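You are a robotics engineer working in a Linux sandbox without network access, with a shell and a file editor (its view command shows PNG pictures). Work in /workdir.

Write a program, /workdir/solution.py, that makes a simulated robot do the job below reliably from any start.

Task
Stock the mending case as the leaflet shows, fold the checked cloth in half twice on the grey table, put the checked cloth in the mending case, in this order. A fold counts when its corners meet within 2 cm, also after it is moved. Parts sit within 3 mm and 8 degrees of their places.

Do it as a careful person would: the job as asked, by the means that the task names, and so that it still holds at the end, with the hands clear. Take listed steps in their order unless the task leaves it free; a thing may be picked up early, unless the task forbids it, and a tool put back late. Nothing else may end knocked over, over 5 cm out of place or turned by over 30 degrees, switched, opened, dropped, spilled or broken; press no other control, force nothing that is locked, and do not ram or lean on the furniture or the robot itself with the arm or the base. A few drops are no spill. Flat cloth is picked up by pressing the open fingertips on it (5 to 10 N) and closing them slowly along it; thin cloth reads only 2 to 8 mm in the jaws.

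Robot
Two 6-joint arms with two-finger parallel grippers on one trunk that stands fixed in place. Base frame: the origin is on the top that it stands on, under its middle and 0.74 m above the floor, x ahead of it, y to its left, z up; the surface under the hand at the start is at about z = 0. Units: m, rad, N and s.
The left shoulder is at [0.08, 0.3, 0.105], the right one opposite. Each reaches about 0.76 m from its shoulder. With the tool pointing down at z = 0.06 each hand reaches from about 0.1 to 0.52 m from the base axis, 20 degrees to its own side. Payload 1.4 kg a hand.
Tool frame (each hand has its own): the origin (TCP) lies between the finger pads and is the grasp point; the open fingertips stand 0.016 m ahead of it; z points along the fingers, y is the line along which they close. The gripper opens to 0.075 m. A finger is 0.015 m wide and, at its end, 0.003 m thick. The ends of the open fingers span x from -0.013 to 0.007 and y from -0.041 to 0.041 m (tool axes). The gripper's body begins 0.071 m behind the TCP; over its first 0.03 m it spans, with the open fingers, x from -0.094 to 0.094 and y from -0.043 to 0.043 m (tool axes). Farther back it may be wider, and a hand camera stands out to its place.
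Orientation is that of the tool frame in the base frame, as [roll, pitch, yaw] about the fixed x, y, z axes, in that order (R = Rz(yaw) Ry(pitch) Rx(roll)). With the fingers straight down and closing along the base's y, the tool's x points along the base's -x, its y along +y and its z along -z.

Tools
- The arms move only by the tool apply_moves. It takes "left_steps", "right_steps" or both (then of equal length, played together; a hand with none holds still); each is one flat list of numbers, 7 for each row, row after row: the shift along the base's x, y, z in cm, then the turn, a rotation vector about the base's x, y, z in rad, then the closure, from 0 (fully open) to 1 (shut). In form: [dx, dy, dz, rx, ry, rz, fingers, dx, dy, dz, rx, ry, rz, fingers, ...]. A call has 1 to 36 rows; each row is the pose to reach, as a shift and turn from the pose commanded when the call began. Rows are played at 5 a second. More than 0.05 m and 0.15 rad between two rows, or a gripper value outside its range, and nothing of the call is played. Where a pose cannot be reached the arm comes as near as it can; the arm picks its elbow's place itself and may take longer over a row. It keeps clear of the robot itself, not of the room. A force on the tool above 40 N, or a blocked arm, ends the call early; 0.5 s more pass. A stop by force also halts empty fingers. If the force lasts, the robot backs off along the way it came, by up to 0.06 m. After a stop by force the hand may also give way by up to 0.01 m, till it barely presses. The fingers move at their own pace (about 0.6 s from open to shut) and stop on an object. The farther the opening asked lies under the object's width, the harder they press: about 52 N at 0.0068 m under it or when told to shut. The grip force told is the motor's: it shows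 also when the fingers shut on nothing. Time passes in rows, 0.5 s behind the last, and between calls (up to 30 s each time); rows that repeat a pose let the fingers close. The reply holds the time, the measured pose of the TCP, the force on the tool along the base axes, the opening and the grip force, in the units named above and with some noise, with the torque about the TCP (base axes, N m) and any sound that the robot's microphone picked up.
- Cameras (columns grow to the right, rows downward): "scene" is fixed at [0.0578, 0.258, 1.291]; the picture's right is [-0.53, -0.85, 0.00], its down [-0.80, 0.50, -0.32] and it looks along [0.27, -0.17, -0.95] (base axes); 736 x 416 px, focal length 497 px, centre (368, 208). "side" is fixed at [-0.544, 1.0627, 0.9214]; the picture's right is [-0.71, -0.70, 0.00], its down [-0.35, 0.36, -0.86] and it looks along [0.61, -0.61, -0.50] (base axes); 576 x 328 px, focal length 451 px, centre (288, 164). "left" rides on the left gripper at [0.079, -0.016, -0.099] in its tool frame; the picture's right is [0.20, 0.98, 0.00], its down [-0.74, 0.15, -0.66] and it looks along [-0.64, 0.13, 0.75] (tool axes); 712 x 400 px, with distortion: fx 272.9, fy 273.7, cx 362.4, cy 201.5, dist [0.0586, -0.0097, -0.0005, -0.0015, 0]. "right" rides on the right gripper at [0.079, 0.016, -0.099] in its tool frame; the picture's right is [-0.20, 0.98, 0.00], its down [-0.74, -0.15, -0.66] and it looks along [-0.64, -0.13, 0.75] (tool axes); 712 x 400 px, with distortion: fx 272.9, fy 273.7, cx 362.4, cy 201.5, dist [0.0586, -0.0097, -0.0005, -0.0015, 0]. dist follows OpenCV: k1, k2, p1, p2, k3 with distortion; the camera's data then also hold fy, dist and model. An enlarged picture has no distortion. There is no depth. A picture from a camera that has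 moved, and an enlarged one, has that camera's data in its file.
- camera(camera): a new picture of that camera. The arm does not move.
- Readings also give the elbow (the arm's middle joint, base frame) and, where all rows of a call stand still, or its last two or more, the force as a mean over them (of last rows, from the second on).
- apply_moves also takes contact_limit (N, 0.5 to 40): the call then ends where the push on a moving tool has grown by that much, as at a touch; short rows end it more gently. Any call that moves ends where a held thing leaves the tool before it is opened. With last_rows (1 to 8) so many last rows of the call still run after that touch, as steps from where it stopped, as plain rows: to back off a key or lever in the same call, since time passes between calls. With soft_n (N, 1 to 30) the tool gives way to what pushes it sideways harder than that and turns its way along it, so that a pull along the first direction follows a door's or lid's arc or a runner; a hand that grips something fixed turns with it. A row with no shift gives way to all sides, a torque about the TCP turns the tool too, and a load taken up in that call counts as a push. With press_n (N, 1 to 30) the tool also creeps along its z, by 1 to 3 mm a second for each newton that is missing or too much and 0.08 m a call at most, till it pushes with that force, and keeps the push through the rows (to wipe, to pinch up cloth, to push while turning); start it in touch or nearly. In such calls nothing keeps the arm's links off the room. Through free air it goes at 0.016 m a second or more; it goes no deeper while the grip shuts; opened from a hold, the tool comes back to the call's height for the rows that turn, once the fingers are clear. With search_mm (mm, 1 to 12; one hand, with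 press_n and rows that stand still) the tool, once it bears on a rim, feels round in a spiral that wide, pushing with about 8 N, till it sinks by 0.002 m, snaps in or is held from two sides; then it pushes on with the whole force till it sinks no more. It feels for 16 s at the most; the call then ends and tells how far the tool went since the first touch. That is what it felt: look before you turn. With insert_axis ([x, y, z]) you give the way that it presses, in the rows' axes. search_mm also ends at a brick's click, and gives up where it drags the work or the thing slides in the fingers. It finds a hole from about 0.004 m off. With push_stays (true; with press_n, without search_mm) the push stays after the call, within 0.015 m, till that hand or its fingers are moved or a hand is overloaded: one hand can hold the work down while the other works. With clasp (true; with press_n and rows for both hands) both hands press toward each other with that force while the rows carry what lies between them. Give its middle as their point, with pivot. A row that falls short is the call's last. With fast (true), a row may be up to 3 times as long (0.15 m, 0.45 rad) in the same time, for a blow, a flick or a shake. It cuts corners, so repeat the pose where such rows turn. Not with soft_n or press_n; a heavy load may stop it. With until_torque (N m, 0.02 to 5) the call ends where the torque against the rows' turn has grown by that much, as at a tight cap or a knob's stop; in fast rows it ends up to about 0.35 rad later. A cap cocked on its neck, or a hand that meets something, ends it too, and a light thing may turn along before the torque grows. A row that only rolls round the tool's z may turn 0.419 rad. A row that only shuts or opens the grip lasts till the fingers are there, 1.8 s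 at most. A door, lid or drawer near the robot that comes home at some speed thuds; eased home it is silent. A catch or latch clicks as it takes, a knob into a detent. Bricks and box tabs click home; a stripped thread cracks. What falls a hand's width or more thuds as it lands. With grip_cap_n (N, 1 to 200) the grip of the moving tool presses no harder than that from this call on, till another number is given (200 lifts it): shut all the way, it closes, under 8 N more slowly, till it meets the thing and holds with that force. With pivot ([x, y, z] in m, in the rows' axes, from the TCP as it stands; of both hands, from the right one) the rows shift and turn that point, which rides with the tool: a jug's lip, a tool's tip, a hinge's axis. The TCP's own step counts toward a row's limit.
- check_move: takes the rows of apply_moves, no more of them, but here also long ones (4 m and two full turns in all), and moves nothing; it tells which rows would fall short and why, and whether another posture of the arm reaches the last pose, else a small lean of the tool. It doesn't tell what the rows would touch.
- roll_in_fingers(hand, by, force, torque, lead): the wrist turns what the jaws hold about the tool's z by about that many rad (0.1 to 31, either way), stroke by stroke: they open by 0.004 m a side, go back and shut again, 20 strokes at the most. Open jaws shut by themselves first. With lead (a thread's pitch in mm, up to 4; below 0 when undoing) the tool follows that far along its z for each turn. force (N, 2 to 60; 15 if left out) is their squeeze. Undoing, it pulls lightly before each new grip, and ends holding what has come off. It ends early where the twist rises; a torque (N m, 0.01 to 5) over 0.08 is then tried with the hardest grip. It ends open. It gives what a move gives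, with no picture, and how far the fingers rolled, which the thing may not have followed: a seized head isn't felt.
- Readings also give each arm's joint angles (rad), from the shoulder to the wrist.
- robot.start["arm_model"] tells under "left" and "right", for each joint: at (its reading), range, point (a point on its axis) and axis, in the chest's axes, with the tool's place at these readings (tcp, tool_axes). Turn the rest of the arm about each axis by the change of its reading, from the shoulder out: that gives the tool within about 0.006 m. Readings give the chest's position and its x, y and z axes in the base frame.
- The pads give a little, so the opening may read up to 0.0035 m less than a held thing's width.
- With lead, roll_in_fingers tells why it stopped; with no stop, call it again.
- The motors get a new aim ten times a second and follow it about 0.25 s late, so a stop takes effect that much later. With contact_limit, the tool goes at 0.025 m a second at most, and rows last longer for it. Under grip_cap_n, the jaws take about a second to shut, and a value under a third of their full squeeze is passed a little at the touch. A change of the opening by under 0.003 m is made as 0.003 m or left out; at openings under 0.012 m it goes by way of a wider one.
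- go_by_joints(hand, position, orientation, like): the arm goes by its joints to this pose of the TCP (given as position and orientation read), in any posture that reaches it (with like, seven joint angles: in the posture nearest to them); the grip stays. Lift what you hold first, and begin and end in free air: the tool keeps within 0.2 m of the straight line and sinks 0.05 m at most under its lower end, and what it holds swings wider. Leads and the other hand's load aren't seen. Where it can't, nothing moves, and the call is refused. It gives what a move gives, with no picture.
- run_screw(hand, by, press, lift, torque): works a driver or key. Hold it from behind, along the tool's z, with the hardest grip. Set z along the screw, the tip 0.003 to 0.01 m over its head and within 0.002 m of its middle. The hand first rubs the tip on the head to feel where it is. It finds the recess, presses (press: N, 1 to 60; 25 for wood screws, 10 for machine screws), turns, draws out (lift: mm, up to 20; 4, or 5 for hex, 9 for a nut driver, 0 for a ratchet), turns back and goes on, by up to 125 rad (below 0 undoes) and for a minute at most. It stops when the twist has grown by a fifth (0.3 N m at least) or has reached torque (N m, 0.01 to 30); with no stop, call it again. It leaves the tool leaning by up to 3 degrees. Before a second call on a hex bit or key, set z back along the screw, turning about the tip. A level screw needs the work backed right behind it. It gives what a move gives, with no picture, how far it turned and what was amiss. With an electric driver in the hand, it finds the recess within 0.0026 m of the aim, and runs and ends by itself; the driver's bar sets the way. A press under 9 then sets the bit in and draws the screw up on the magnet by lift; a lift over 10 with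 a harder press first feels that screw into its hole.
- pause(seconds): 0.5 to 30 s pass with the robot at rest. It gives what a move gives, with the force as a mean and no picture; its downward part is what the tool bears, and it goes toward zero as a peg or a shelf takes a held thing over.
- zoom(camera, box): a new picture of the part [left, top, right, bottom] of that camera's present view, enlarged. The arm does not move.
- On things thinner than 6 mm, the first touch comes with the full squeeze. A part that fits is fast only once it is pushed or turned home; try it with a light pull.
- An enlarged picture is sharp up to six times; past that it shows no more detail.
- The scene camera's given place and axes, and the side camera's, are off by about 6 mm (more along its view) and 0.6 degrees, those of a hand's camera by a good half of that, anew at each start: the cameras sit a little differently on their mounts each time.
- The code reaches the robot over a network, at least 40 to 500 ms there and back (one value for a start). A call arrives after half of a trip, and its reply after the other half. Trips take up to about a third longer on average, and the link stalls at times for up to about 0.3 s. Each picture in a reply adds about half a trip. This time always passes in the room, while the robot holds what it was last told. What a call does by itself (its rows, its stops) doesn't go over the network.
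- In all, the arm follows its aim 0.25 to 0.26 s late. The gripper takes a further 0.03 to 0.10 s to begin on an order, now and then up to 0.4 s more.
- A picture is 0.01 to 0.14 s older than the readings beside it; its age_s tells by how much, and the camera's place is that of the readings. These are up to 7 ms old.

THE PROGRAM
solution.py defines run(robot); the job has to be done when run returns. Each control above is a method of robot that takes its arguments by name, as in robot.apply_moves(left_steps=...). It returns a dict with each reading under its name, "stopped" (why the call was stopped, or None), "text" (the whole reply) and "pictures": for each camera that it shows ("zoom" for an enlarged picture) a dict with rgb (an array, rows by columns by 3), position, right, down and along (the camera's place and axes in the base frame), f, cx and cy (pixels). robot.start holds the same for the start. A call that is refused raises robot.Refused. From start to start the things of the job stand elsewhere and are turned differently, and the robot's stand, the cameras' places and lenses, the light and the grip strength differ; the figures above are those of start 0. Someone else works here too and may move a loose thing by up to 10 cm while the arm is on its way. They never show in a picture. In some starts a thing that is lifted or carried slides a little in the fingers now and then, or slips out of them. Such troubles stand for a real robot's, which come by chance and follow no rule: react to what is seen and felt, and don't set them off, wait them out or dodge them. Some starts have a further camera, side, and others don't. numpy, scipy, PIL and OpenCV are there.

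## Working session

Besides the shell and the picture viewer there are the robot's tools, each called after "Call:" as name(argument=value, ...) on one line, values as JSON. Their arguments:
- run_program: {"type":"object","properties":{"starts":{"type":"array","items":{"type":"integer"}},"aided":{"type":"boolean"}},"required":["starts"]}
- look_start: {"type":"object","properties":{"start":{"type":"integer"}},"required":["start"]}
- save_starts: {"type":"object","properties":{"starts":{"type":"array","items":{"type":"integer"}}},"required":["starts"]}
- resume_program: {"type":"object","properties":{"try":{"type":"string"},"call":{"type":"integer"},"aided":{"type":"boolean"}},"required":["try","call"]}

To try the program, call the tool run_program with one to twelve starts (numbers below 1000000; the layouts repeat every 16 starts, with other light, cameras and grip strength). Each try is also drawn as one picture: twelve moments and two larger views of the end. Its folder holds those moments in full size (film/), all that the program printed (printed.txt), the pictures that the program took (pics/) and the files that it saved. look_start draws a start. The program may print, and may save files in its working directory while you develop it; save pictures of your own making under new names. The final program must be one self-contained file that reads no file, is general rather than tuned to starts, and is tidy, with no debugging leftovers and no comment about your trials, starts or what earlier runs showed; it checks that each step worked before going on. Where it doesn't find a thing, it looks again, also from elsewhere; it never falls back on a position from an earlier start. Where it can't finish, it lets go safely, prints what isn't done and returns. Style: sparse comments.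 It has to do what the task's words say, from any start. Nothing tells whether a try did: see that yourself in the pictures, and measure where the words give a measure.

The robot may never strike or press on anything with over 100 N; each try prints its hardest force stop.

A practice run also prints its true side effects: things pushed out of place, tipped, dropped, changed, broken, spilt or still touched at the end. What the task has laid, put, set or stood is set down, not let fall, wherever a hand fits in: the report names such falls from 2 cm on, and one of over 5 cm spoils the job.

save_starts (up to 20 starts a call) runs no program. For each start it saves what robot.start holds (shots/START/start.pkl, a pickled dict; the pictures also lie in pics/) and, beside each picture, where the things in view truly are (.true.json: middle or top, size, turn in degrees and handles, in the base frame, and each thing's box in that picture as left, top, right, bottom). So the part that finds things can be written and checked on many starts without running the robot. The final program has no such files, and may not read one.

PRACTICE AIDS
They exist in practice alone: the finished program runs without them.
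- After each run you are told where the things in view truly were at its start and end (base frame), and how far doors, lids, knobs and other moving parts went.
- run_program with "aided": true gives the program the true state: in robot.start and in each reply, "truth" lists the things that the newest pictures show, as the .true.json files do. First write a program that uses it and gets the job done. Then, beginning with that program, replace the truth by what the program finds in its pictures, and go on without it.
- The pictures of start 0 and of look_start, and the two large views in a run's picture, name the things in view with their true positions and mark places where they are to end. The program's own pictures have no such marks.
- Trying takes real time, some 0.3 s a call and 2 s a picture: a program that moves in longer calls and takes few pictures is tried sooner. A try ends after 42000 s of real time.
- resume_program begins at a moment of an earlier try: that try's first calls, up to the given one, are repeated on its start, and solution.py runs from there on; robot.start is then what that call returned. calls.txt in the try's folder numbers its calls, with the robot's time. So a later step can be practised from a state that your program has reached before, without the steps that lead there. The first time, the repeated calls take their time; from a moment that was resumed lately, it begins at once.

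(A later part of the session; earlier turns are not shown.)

View /workdir/v/a.png

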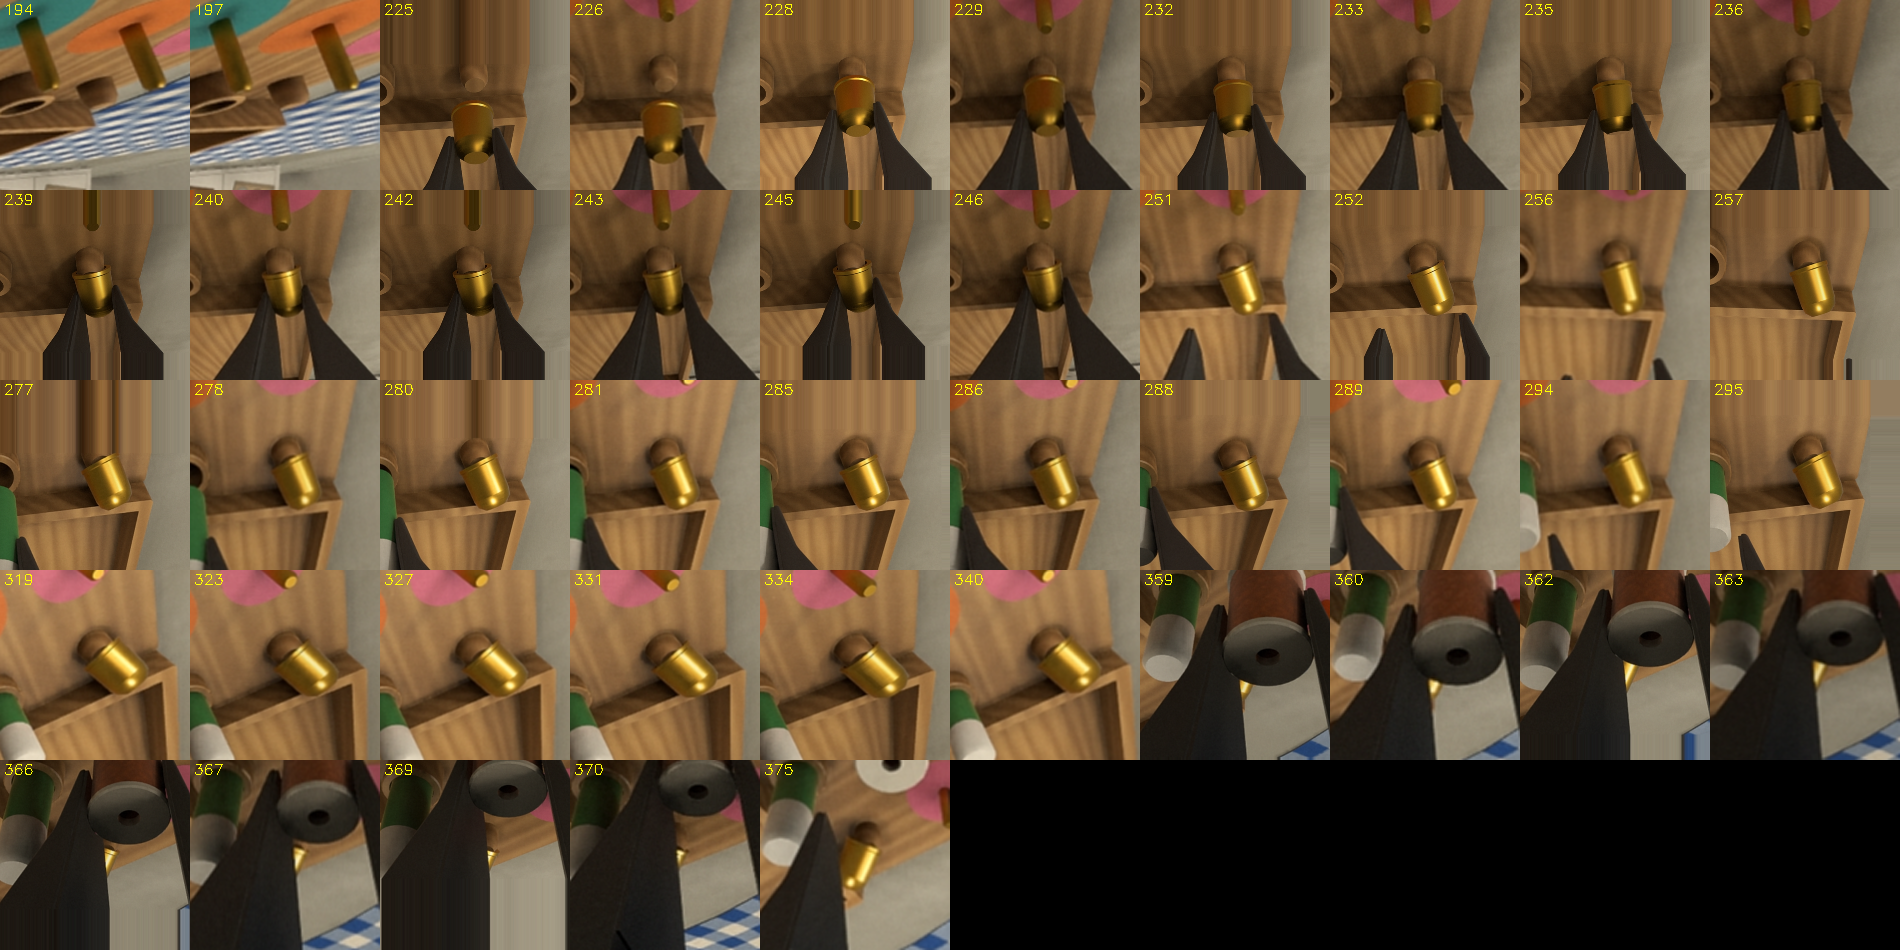

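```bash
cd /workdir; cat t208.py | head -30; python3 t208.py '21[46]_' | cut -c1-260; python3 - <<'EOF'
import numpy as np
for r in('215','217'):
    A=np.array([[float(v) for v in l.split()[1:]] for l in open('/workdir/finals.txt') if l.startswith(r)]).reshape(-1,4,3)
    print(r,'c3-c0 x',(A[:,3]-A[:,0])[:,0],'y',(A[:,3]-A[:,0])[:,1],'c2-c1 x',(A[:,2]-A[:,1])[:,0])
EOF
sed -n '/^class FirstFold/,/^class SecondFold/p' src/7_cloth.py | grep -v '#D'; sed -n 215,231p src/6_stock.py
```

```text
import sys,numpy as np
from t193 import *
for r in sorted(rows,key=lambda r:(r['h']>.15,r['lay'])):
    a=(r['a']-r['a'][3]); P=r['p']
    f=lambda v:','.join('%3.0f'%x for x in v)
    print('%-8s L%-2d h%5.2f top%2.0f fb%3.0f'%(r['name'],r['lay'],r['h'],r['top'],r['fb']),'| c0',f(a[0]),'c3',f(a[1]),'c2',f(a[2][:2]),'| pre30',f((P[3]-P[0])[:2]),'21',f((P[2]-P[1])[:2]),'| M%3.0f'%M(r['a']),'' if r['b'] is None else '%3.0f'%M(r['b']))
214/401  L1  h 0.06 top24 fb-12 | c0  23,-14,  5 c3  -4,-13,  5 c2   5,-10 | pre30  -7,  3 21  -5,  1 | M 28  31
216/401  L1  h 0.06 top21 fb  1 | c0  -3, -2, 11 c3 -13,-10,  9 c2 -10, -3 | pre30  -6,  4 21  -5,  0 | M 19  20
214/2    L2  h 0.01 top27 fb  2 | c0   6, -0,  7 c3   3, -5,  4 c2   3, -7 | pre30  -7,  1 21  -7, -2 | M 10  11
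214/403  L3  h 0.09 top28 fb-11 | c0  -2, -2, 10 c3  -3,  6,  7 c2  -4, -1 | pre30  -6,  5 21  -5, -2 | M 10  15
214/404  L4  h 0.06 top28 fb -2 | c0 -14,  3,  5 c3 -22,  4,  0 c2  -5, -1 | pre30  -7,  2 21  -4, -2 | M 22  21
216/404  L4  h 0.07 top25 fb -1 | c0  -3,-14,  4 c3 -15, -8,  0 c2  -2, -2 | pre30  -7,  2 21  -5, -1 | M 17  19
214/408  L8  h-0.02 top29 fb -2 | c0   9,  1,  7 c3  -1, -1, 11 c2   2, -5 | pre30  -6, -0 21  -6, -1 | M 11  24
214/409  L9  h 0.04 top32 fb  2 | c0  -4,  9, 11 c3  -5, -5, 15 c2  -4, -2 | pre30  -6,  1 21  -6, -3 | M 17  19
216/409  L9  h 0.05 top26 fb  0 | c0   3,-10,  6 c3 -10, -6,  1 c2  -4, -2 | pre30  -7,  2 21  -6, -2 | M 15  17
214/400  L0  h 0.21 top26 fb-10 | c0  -7,  4,  7 c3  -3,  3,  5 c2  -4, -0 | pre30  -6,  2 21  -4, -1 | M 11  12
216/400  L0  h 0.22 top30 fb  1 | c0   4, -2,  7 c3  -1,  0,  5 c2  -6, -2 | pre30  -5,  3 21  -5, -2 | M 10  15
214/405  L5  h 0.21 top27 fb  1 | c0  -3, -6,  7 c3  -7, -1,  3 c2  -6,  1 | pre30  -6,  3 21  -5,  1 | M 10  11
216/405  L5  h 0.21 top39 fb  2 | c0  -8, -3,  6 c3 -20, -5,  1 c2  -1, -1 | pre30  -7,  2 21  -5,  1 | M 21  20
214/406  L6  h 0.22 top28 fb  1 | c0  -1, -8,  9 c3 -13,  3, 10 c2  -4, -1 | pre30  -5,  4 21  -4, -1 | M 16  17
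216/406  L6  h 0.21 top39 fb  2 | c0  -5,  4, 11 c3 -19, -3,  4 c2  -5, -1 | pre30  -5,  4 21  -4, -1 | M 20  24
214/412  L12 h 0.21 top29 fb  5 | c0   8,-10,  9 c3 -23, -3, 15 c2  -6, -2 | pre30  -6,  4 21  -6,  1 | M 33  31
216/412  L12 h 0.21 top27 fb  1 | c0 -12, -6,  7 c3 -24, -3,  0 c2  -4,  1 | pre30  -5,  3 21  -5, -1 | M 24  22
214/414  L14 h 0.22 top23 fb  2 | c0   2, -4,  8 c3  -9, -1,  2 c2  -3,  2 | pre30  -7,  2 21  -7,  2 | M 13  15
216/415  L15 h 0.23 top22 fb -2 | c0   1,-12,  6 c3 -13,  0,  0 c2  -2, -1 | pre30  -5,  2 21  -4, -1 | M 20  22
215 c3-c0 x [-4.  8. 10. 16. 10. 10. 10. 16.  8.  5. 12.  9.] y [11.  5.  6. 36. 10.  6. 19.  8.  3. 15. 21. -1.] c2-c1 x [2. 1. 0. 1. 1. 3. 0. 4. 4. 3. 1. 3.]
217 c3-c0 x [17. 17.  3. 12.  8. 24. 14. 13. 12. 17.  6.] y [34.  5.  9. 12.  6.  7.  4.  9.  7. 10.  7.] c2-c1 x [4. 3. 1. 1. 2. 2. 1. 2. 2. 2. 0.]
class FirstFold(Fold):
    """The cloth is lifted by the ends of its middle line, so that its halves hang together, and is laid down so."""
    PINCH_AT, INSETS, SPLAYS, FORCE = .5, (.025, .025), (.15, .15), 9
    OPENING, TILT = .036, .4
    UP, OUT = ((0, .1, .2), (0, .18, .5)), (-.205, .175, .75)
    DOWN = ((-.19, .155, .75), (-.17, .146, .75), (-.145, .133, .75),
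            (-.085, .1, TILT), (-.035, .055, TILT), (-.01, .02, TILT), (0, .008, TILT))

    def see_side(self, arm, overview):
        """Find the middle of the hand's side of the cloth."""
        def extent(direction, steps, sideways):
            evidence = cloth_evidence(views, self.corners[arm] + steps[:, None, None] * direction + sideways, .08)
            return steps[evidence.sum(1).cumsum().argmax()]

        views, inward = [arm.look(), overview], self.inward(arm)
        hem = np.outer(np.arange(.012, .045, .002), inward)
        ahead, behind = (extent(way * self.onward, CLOTH / 2 + span(.047, .001), hem) for way in (1, -1))
        aside = extent(-inward, span(.04, .001), np.outer(span(.033, .002), self.onward))
        if abs(ahead + behind - CLOTH) > .022 or abs(aside) > .025:
            raise Trouble('the cloth is not where it was seen')
        self.corners[arm] = self.corners[arm] + (ahead - behind) / 2 * self.onward - aside * inward

    def see_line(self, arm):
        """The middle line is the nearest border between two stripes."""
        phase = stripe_phase(arm.look(), self.corners[arm] + self.insets[arm] * self.inward(arm) + .003 * Z, self.onward)
        off = np.angle(1e-9 - phase ** 2) * CHECK / 2 / PI
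        self.corners[arm] = self.corners[arm] + off * self.onward

    def pinch(self, arms, attempt):
        opening = self.OPENING + .004 * attempt
        self.go(*[(0, .03)] * 2, arms=arms, opening=opening)
        if not attempt:
            for arm in arms:
                self.see_line(arm)
        self.settle(0, .008, arms=arms)
        tools = {arm: self.tool(arm, 0, 0) for arm in arms}
        self.press(tools)
        squeeze(self.rig, arms, lambda arm, _: arm.pressing(tools[arm], self.FORCE), opening)

    def missed(self):
        with suppress(Stopped):
            self.go((0, 0), (0, .012), (0, .05), step=.008)
        arms = self.empty_hands()
        if arms:
            self.rig.carry({arm: [self.tool(arm, 0, .03 if arm in arms else .006)] for arm in self.arms}, .006)
        return arms

    def make(self, beside):
        self.rig.take_places({arm: self.tool(arm, 0, .08, .1) for arm in self.arms}, self.OPENING)
        overview = self.rig.look(self.middle() + grid([-.22, .22], [-.22, .22], [0]))
        for arm in self.arms:
            self.see_side(arm, overview)
        self.take_up()
        self.corners = {arm: corner - .0015 * self.inward(arm) for arm, corner in self.corners.items()}
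        self.go(*self.UP)
        self.square_up(beside + [.28, .17, 0], -X)
        self.splays = self.by_hand(self.SPLAYS)
        self.go(self.OUT, step=.008)
        self.rig.call('pause', seconds=2)
        self.go(*self.DOWN, step=.008)
        self.let_go(*self.DOWN[-1])
        self.leave()
        return Sheet(pose(self.middle() + CLOTH / 4 * X), [CLOTH / 2, CLOTH])


class SecondFold(Fold):
    def holding(self):
        return self.arm.gap > self.arm.held.shape.width - .006 and self.arm.read('finger_force') > 3

    def check_hold(self, carried=True):
        """Measure how the part sits in the fingers."""
        arm, held = self.arm, self.arm.held.moved(self.arm.tool)
        if not self.holding():
            raise Trouble('it slipped out of the fingers')
        view = arm.look(around(held, .008))
        if carried:
            view.hidden_below = HIDDEN_BELOW[held.name]
        fitted = fit_held(view, arm.held.moved(arm.tool), arm.tool[:3, 1], carried)
        dev('held', fitted.moved(inverse(arm.tool)), level=1 if norm(fitted.foot - held.foot) > .0004 else 2)  #D
        if fitted.merit < .35:
            raise Trouble('it is not seen in the fingers')
        arm.held = fitted.moved(inverse(arm.tool))
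```

```bash
cd /workdir; cat t193.py | head -40; cat > t240.py <<'EOF'
import sys,numpy as np
from t193 import *
f=lambda v:','.join('%3.0f'%x for x in v); D=[]
for r in rows:
    if r['b'] is None: continue
    a=(r['a']-r['a'][3]); b=r['b']-r['b'][3]; D.append(np.r_[a[:3].ravel(),b[:3].ravel()])
    print('%-8s'%r['name'],'c0',f(a[0]),'c3',f(a[1]),'c2',f(a[2]),' | stowed c0',f(b[0]),'c3',f(b[1]),'c2',f(b[2]))
print(np.median(D,0).round(1).reshape(2,3,3))
EOF
python3 t240.py '21[346]_'
```

```text
import sys,os,re,numpy as np,pickle
def get(l):
    m=re.findall(r'@\S+ 3:(\S+) 2:(\S+) 1:(\S+) \| max (\d+)',l)
    d=np.array([[0,0,0]]+[[float(x) for x in w.split(',')] for w in m[-1][:3]]); return d-d[1]
M=lambda d:np.linalg.norm(d[...,:,None,:]-d[...,None,:,:],axis=-1).max((-1,-2))
def turn(d,h): c,s=np.cos(h),np.sin(h); d=d.copy(); d[...,:2]=d[...,:2]@np.array([[c,-s],[s,c]]); return d
rows=[]
for r in sorted(os.listdir('runs')):
    if not re.match(sys.argv[1],r) or not os.path.exists(f'runs/{r}/log.txt'): continue
    t=open(f'runs/{r}/log.txt').read()
    if 'STATE fold2' not in t or 'NOTE aside' not in t or not re.search('roll .* landing',t): continue
    L=lambda s:re.findall(r'cloth sheet.*max.*',s)[-1]
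    l=L(t[:t.index('STATE fold2')]); h=float(re.findall(r'NOTE aside \S+ (\S+)',t)[-1])
    try: a=turn(get(l),h); b=get(L(t))[:,[1,0,2]]*[-1,1,1] if 'NOTE overhang' in t else None
    except Exception: continue
    p=np.array([[float(x) for x in w.split(',')] for w in re.findall(r'now pressed (.*)',t[t.rindex('STATE ready2'):])[0].replace('|','').split()])
    R=np.array(re.findall(r'roll (\S+) (\S+) landing (\S+)',t),float)
    base=float(re.findall(r'LANDING = .*.35, (\S+)',open(f'runs/{r}/solution.py').read())[0])*1000
    rows.append(dict(name=r.replace('_start','/'),h=h,top=float(l.split()[-2])*1000,a=a,b=b,p=turn(p,h),base=base,fb=R[-1,2]-base,lay=int(r.split('start')[1])%16))
if __name__=='__main__':
  np.set_printoptions(precision=1,suppress=True,linewidth=200)
  F=[r for r in rows if r['top']<29]
  for k,G in dict(near=[r for r in F if r['h']>.15],far=[r for r in F if r['h']<=.15]).items():
    A=np.array([r['a'] for r in G]); A[:,:2,0]-=np.array([-27-r['base'] for r in G])[:,None]; P=np.array([r['p'] for r in G])
    print(k,len(G),'c0 c3 c2 rel c1',A.mean(0)[[0,1,2]].ravel() if 0 else (A-A[:,3:]).mean(0)[:3].ravel(),'sd',(A-A[:,3:]).std(0)[:3].ravel())
    print('  before 3-0',(P[:,3]-P[:,0]).mean(0),(P[:,3]-P[:,0]).std(0),'2-1',(P[:,2]-P[:,1]).mean(0),(P[:,2]-P[:,1]).std(0))
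    print('  slopes y: 3-0',np.polyfit((P[:,3]-P[:,0])[:,1],(A[:,1]-A[:,0])[:,1],1)*[10,1],'2-1',np.polyfit((P[:,2]-P[:,1])[:,1],(A[:,2]-A[:,3])[:,1],1)*[10,1])
    S=np.array([(r['b']-r['b'][3])-(r['a']-r['a'][3]) for r in G if r['b'] is not None]); print('  stow',len(S),S.mean(0)[:3].ravel(),'sd',S.std(0)[:3].ravel())
213/13   c0   0,  4,  6 c3  -5,  4,  3 c2  -2, -2,  2  | stowed c0   5, -1,  8 c3   2,  8,  5 c2  -1,  1,  2
213/2    c0  20, -7,  5 c3   9,  1,  3 c2   9, -9,  2  | stowed c0  23, -3,  5 c3  12,  9,  3 c2   8, -6,  1
213/400  c0   4, -2,  9 c3  -5, 11, 10 c2  -0, -2,  2  | stowed c0   3, -6,  7 c3  -3, 14,  9 c2   3,  2,  1
213/401  c0   9, -3, 12 c3  -9,  5, 10 c2  -1, -3,  2  | stowed c0  10, -7, 12 c3  -1, 11, 11 c2   2,  1,  2
213/404  c0  15, -6,  6 c3   5, -0, 11 c2  -0, -4,  2  | stowed c0  14, -8,  8 c3   6,  2, 11 c2  -1, -1,  2
213/405  c0  -3,  7,  8 c3 -15, 11,  4 c2   0, -3,  2  | stowed c0  -7, 11,  9 c3 -13, 23,  5 c2   1,  3,  2
213/406  c0   4,  0,  6 c3  -4,  7,  4 c2  -3, -0,  2  | stowed c0   7,  6,  6 c3   0, 16,  3 c2  -1,  2,  1
213/408  c0   8, -5,  9 c3   3,  3,  9 c2  -0, -7,  2  | stowed c0  10, -7,  9 c3   4,  7,  9 c2  -1, -4,  2
213/409  c0  10,-13, 10 c3   5, -6, 12 c2   2, -6,  1  | stowed c0  12,-14, 10 c3   7, -4, 10 c2   1, -2,  1
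213/414  c0  11,  4,  8 c3 -32, 14,  8 c2   3, -2,  1  | stowed c0   9,  1,  8 c3 -34, 15, 10 c2   3,  1,  2
213/415  c0  15, -1,  5 c3   7, -3,  3 c2   1, -2,  1  | stowed c0  16, -3,  5 c3   7,  1,  3 c2   2,  0,  2
214/2    c0   6, -0,  7 c3   3, -5,  4 c2   3, -7,  1  | stowed c0   6, -7,  6 c3   0, -1,  3 c2  -1, -3,  2
214/400  c0  -7,  4,  7 c3  -3,  3,  5 c2  -4, -0,  2  | stowed c0  -8, -5,  7 c3  -5,  2,  5 c2  -5,  1,  1
214/401  c0  23,-14,  5 c3  -4,-13,  5 c2   5,-10,  1  | stowed c0  20,-23,  5 c3  -7, -9,  8 c2   0, -7,  1
214/403  c0  -2, -2, 10 c3  -3,  6,  7 c2  -4, -1,  2  | stowed c0   1, -6,  9 c3   2,  9,  6 c2  -1,  2,  1
214/404  c0 -14,  3,  5 c3 -22,  4,  0 c2  -5, -1,  2  | stowed c0 -15, -7,  4 c3 -20,  5,  0 c2  -2,  0,  2
214/405  c0  -3, -6,  7 c3  -7, -1,  3 c2  -6,  1,  1  | stowed c0   0, -6,  6 c3  -2,  2,  2 c2  -4,  3,  1
214/406  c0  -1, -8,  9 c3 -13,  3, 10 c2  -4, -1,  2  | stowed c0   1, -3,  8 c3  -8, 11,  9 c2   0,  4,  1
214/408  c0   9,  1,  7 c3  -1, -1, 11 c2   2, -5,  2  | stowed c0  17,-16,  4 c3   4,  2, 10 c2   5, -1,  1
214/409  c0  -4,  9, 11 c3  -5, -5, 15 c2  -4, -2,  1  | stowed c0   1,-10, 15 c3  -6, -3, 11 c2  -1,  2,  1
214/412  c0   8,-10,  9 c3 -23, -3, 15 c2  -6, -2,  1  | stowed c0   6, -7,  9 c3 -20,  8, 16 c2  -7,  2,  1
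214/414  c0   2, -4,  8 c3  -9, -1,  2 c2  -3,  2,  1  | stowed c0   2, -9,  7 c3  -6,  3,  4 c2   2,  5,  2
216/400  c0   4, -2,  7 c3  -1,  0,  5 c2  -6, -2,  2  | stowed c0  10, -6,  7 c3   6,  1,  5 c2  -2,  0,  1
216/401  c0  -3, -2, 11 c3 -13,-10,  9 c2 -10, -3,  1  | stowed c0   2, -8, 13 c3 -11, -4, 10 c2 -11,  3,  2
216/404  c0  -3,-14,  4 c3 -15, -8,  0 c2  -2, -2,  1  | stowed c0  -6,-14,  8 c3 -14,  0,  3 c2  -1,  3,  1
216/405  c0  -8, -3,  6 c3 -20, -5,  1 c2  -1, -1,  2  | stowed c0  -6, -9,  8 c3 -13,  9,  4 c2   2,  4,  2
216/406  c0  -5,  4, 11 c3 -19, -3,  4 c2  -5, -1,  2  | stowed c0 -20, -8,  9 c3 -24, -1,  2 c2  -6,  0,  1
216/409  c0   3,-10,  6 c3 -10, -6,  1 c2  -4, -2,  1  | stowed c0   6,-12,  5 c3  -5,  1,  4 c2   1,  2,  2
216/412  c0 -12, -6,  7 c3 -24, -3,  0 c2  -4,  1,  1  | stowed c0  -9,-13,  5 c3 -22, -4,  2 c2  -3,  1,  1
216/415  c0   1,-12,  6 c3 -13,  0,  0 c2  -2, -1,  2  | stowed c0   8, -8,  6 c3  -6,  8,  2 c2   4,  5,  1
[[[ 2.9 -2.2  7. ]
  [-6.3 -0.6  4.5]
  [-2.2 -1.8  2. ]]

 [[ 5.5 -7.   7.5]
  [-5.   2.5  5. ]
  [-1.   1.   1. ]]]
```

```bash
cd /workdir; python3 t175.py 217/636 217/646 217/640 2>&1 | tail -3
```

```text
217/636 ['608', '617', '622', '627', '628', '629', '633', '634', '639', '640', '645', '646', '657']
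217/646 ['649', '657', '662', '668', '669', '670', '674', '675', '686']
217/640 ['599', '607', '613', '618', '619', '620', '624', '625', '629', '630', '642']
```

View /workdir/v/a.png

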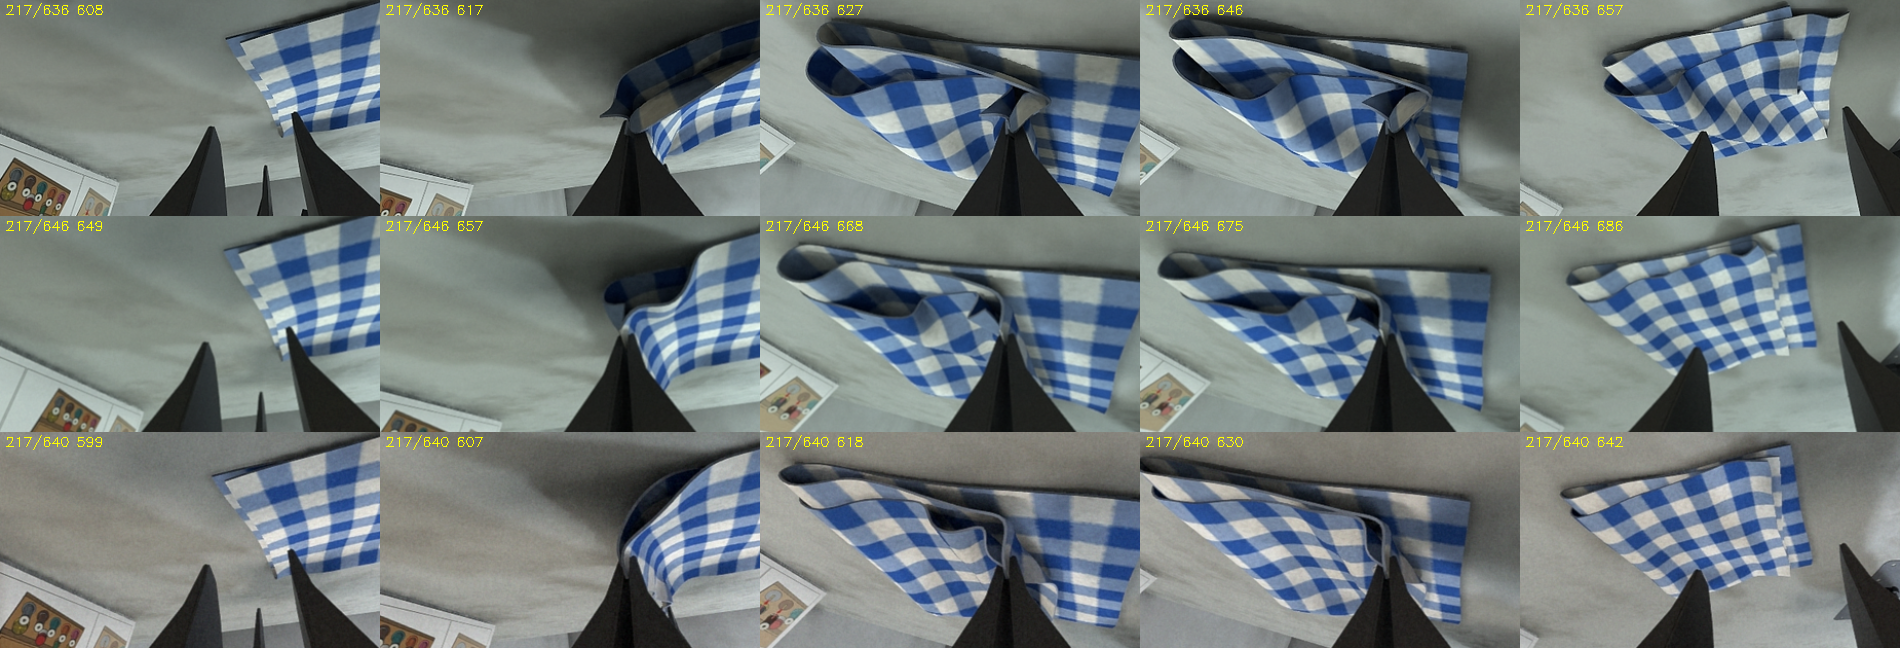

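```bash
cd /workdir; cat > t241.py <<'EOF'
import json,glob,cv2,numpy as np,solution as S
from solution import *
def pic(d,n):
    f=glob.glob(f'runs/{d}/pics/{n:03d}_*.json')[0]; j=json.load(open(f)); j['rgb']=cv2.imread(f[:-4]+'png')[...,::-1].copy(); return j
for d,a,b in(('217_start646',668,675),('217_start640',618,630),('217_start636',627,646)):
    print(d,'pulled',1000*np.linalg.norm(np.subtract(pic(d,a)['position'],pic(d,b)['position'])))
d='217_start641'; p0=pic(d,3); cast=tint(grey_of(p0['rgb']))-TABLE_TINT
mount=np.eye(4); mount[:3,:3]=Rotation.from_matrix(np.array([[-.2,.98,0],[-.74,-.15,-.66],[-.64,-.13,.75]]).T).as_matrix(); mount[:3,3]=[.079,.016,-.099]
def view(n,gap=.014):
    p=pic(d,n); fingers=[[[x,side*(gap/2+y),z] for x,z in FINGER for y in(0,finger_thickness(z))] for side in(1,-1)]
    return View(p['rgb'],p['f'],(p['cx'],p['cy']),picture_frame(p),cast,[apply(inverse(mount),c) for c in fingers])
x,y,top,bottom=SEATS['thimble']; print(SEATS['thimble'])
v=view(229); case=spot_case(v,pose([.211,-.292,0])); case=v.frame@inverse(fit_case(v,case,.008))
held=Part('thimble',apply(case,[x,y,top+.004])).moved(inverse(v.frame))
for n in(228,232,235,239,242,245):
    v=view(n); v.hidden_below=HIDDEN_BELOW['thimble']; f=fit_held(v,held.moved(v.frame),(v.frame@inverse(mount))[:3,1],True); held=f.moved(inverse(v.frame))
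    w=view(n+1); c=fit_case(w,case,.004,[f])
    if c is not None: case=w.frame@inverse(c)
    q=f.moved(inverse(case)); print(n,c is not None,((q.foot-[x,y,bottom])*1000).round(1),'tilt %.2f merit %.2f'%(np.arccos(q.axis[2]),f.merit))
for n in(251,256):
    w=view(n); case=w.frame@inverse(fit_case(w,spot_case(w,case),.008)); v=view(n+1,.028); v.frame=inverse(case)@v.frame; v.hidden_below=HIDDEN_BELOW['thimble']
    s=fit_part(v,Part('thimble',np.array([x,y,bottom])),.0001,.02); print('sits',n,s.merit,(s.foot-[x,y,bottom])*1000,np.arccos(s.axis[2]))
EOF
timeout 60 python3 t241.py; sed -n '/^def fit_part/,/^def /p;/^def fit_held/,/^def /p' src/4_parts.py | grep -v '#D'
```

```text
217_start646 pulled 12.893796958227638
217_start640 pulled 18.709890432602776
217_start636 pulled 49.05303252603248
(0.042, 0.09, 0.023, 0.011)
228 True [-0.7 -0.1 12.8] tilt 0.05 merit 0.76
232 True [6.4 0.3 9.3] tilt 0.03 merit 0.53
235 True [2.  0.1 9.3] tilt 0.40 merit 0.96
239 True [6.4 1.4 2.7] tilt 0.39 merit 0.42
242 True [6.9 1.4 2.7] tilt 0.38 merit 0.40
245 True [0.9 0.2 6.8] tilt 0.85 merit 0.79
sits 251 0.4523809523809524 [-0.02687162  0.66050347  0.1063862 ] 0.006287536038144002
sits 256 0.47619047619047616 [-0.1195269   0.64888387 -0.11271563] 0.014735010565770878
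def fit_part(view, part, depth_doubt, tilt_doubt, sliding=False):
    """The part fitted to its edges, with the share of them that fit as its merit. A sliding part moves up or down."""
    depth = unit((part.middle - view.eye) * [1, 1, .1 if sliding else 1])

    def changed(change):
        axis = unit(part.axis + np.cross(change[3:], part.axis))
        return Part(part.name, part.middle + change[:3] - axis * part.shape.height / 2, axis)

    change = np.zeros(6)
    for reach in (.002, .0015, .0008, .0005):
        points, tangents, shown = changed(change).outline(view.eye)
        shown = shown & (points[:, 2] > min(view.hidden_below, np.median(points[:, 2]) - .001))
        found, pixels, across = view.edges(points[shown], tangents[shown], reach, part.shape.edge[shown, 6:])
        noise = max(.5, reach * view.scale(part.middle) / 4)
        used = np.flatnonzero(shown)[found]

        def misses(change):
            miss = ((view.project(changed(change).outline(view.eye)[0][used]) - pixels) * across).sum(1)
            return np.r_[np.sign(miss) * np.sqrt(np.log1p((miss / noise) ** 2)),
                         change[:3] / .02, change[:3] @ depth / depth_doubt, change[3:] / tilt_doubt]
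        fit = least_squares(misses, change, x_scale=[.001] * 3 + [.03] * 3, max_nfev=15)
        change = fit.x
    fitted = changed(change)
    fitted.merit = (abs(fit.fun[:-7]) < 1.2).sum() / max(view.shows(view.project(points[shown])).sum(), .45 * shown.sum())
    return fitted


def refound(view, part, level, reach):
def fit_held(view, part, hinge, carried):
    """A held part, as little moved as the view allows."""
    def credit(fit):
        change = .4 * norm(fit.axis - part.axis) + 10 * norm(flat(fit.middle - part.middle))
        return fit.merit - (fit is not unmoved) * (.1 + change)

    fitted = unmoved = fit_part(view, part, 3e-5, .001, carried)
    for play, enough in ((0, .75), (.012, .5 if carried else .75)):
        if fitted.merit < enough:
            fitted = max([fitted, *slid_fits(view, part, hinge, play)], key=credit)
    return fitted


def distinct(parts):
```

```bash
cd /workdir; cat > e.py <<'EOF'
from ed import *
f='7_cloth.py'
sub(f,"TILT, LANDING = .35, -.028","TILT, LANDING = .35, -.027")
sub(f,"landing = usual + min(np.median(shortfalls[-3:]) * np.array([.45, .85]))","landing = usual + np.clip(.45 * np.median(shortfalls[-3:]), -.003, .004)")
sub(f,"            # Cloth is short where the outer layer alone has slipped, so the inner one would overshoot.\n","")
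sub(f,"The middle line is the nearest border between two stripes.","The middle line is the nearest border between two stripes. The upper half gets a little more, as it creeps back.")
sub(f,"self.corners[arm] = self.corners[arm] + off * self.onward","self.corners[arm] = self.corners[arm] + (off + .0025) * self.onward")
sub('6_stock.py',"""            if part.foot[2] < bottom + .0015:
                break
""","""            if part.axis[2] < np.cos(.25):
                raise Trouble('it has tipped in the fingers')
            if part.foot[2] < bottom + .0015:
                break
        if part.foot[2] > bottom + .005:
            raise Trouble('it does not go down')
""")
EOF
python3 e.py; sed -i 's/The middle line is the nearest border between two stripes. The upper half gets a little more, as it creeps back./The middle line is the nearest border of two stripes. The upper half gets a little more, as it creeps back./' src/7_cloth.py; python3 build.py final; python3 lint.py 126; sed -n '/    def edges(self):/,/^    def /p' src/7_cloth.py; sed -n '/^def find_corner/,/^def /p' src/7_cloth.py | grep -v '#D'; python3 t235.py 217 | tail -1
```

```text
2625 lines
dev? 2625 print('Not done: ' + '; '.join(faults) if faults else 'Done.')
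    def edges(self):
        """For each edge: a frame in its middle with x inward, and the cloth's length and width from there."""
        return [(self.frame @ pose(0 * Z, rot(i * PI / 2 * Z)) @ pose(-self.size[i % 2] / 2 * X), *np.roll(self.size, i))
                for i in range(4)]

    def corners(self):
def find_corner(views, guess, along, across, reach=.03, turned=True):
    """The corner near the guess from which the cloth extends along and across; None if there is none."""
    coarse, fine = (reach + .02, reach + .04, .002, span(.24, .06)), (.032, .06, .0008, span(.15, .025))
    for outside, inside, step, turns in (coarse, fine):
        steps = np.arange(-outside, inside, step)
        fits = []
        for turn in turns if turned else [0]:
            axes = np.array([along, across]) @ rot(turn * Z).T
            evidence = cloth_evidence(views, guess + grid(steps, steps) @ axes, .08).reshape(len(steps), -1) * step ** 2
            sums = evidence[::-1, ::-1].cumsum(0).cumsum(1)[::-1, ::-1]
            offset = steps[[*np.unravel_index(sums.argmax(), sums.shape)]] - step / 2
            fits.append((sums.max() - evidence.clip(0).sum(), (evidence > 0).sum() * step ** 2, offset, axes))
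        _, area, offset, (along, across) = max(fits, key=lambda fit: fit[0])
        if area < .0004 or offset.min() < .006 - outside:
            return None
        guess = guess + offset @ [along, across]
    return guess


def edge_turn(views, corner, across):
217/647 min() iterable argument is empty
```

View /workdir/v/a.png

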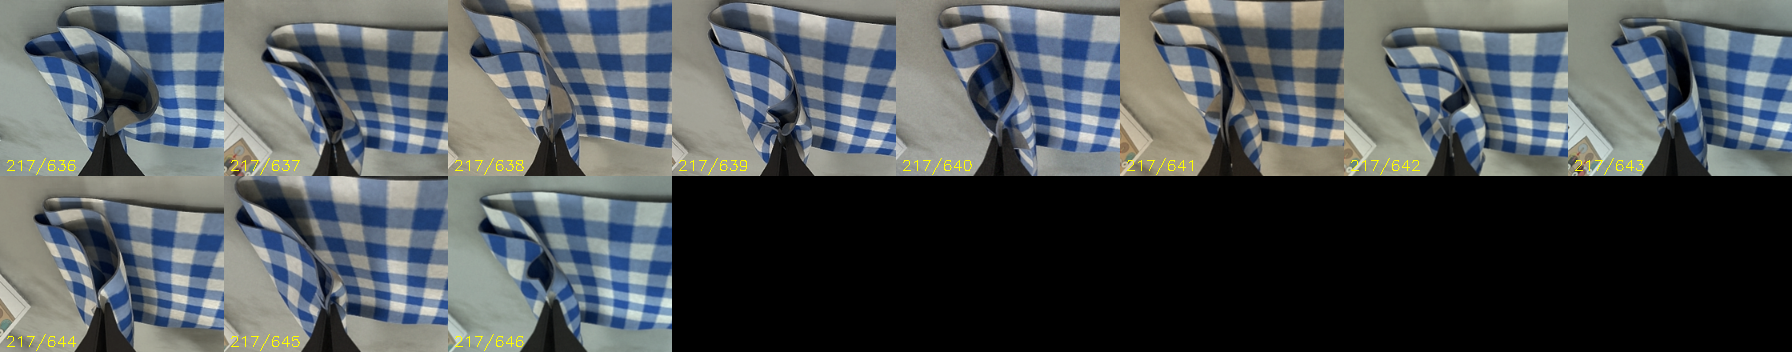

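```bash
cd /workdir; cp solution.py old/solution_218.py; cp -r src old/src_v30; python3 -c "import solution"
```

```text
(no output)
```

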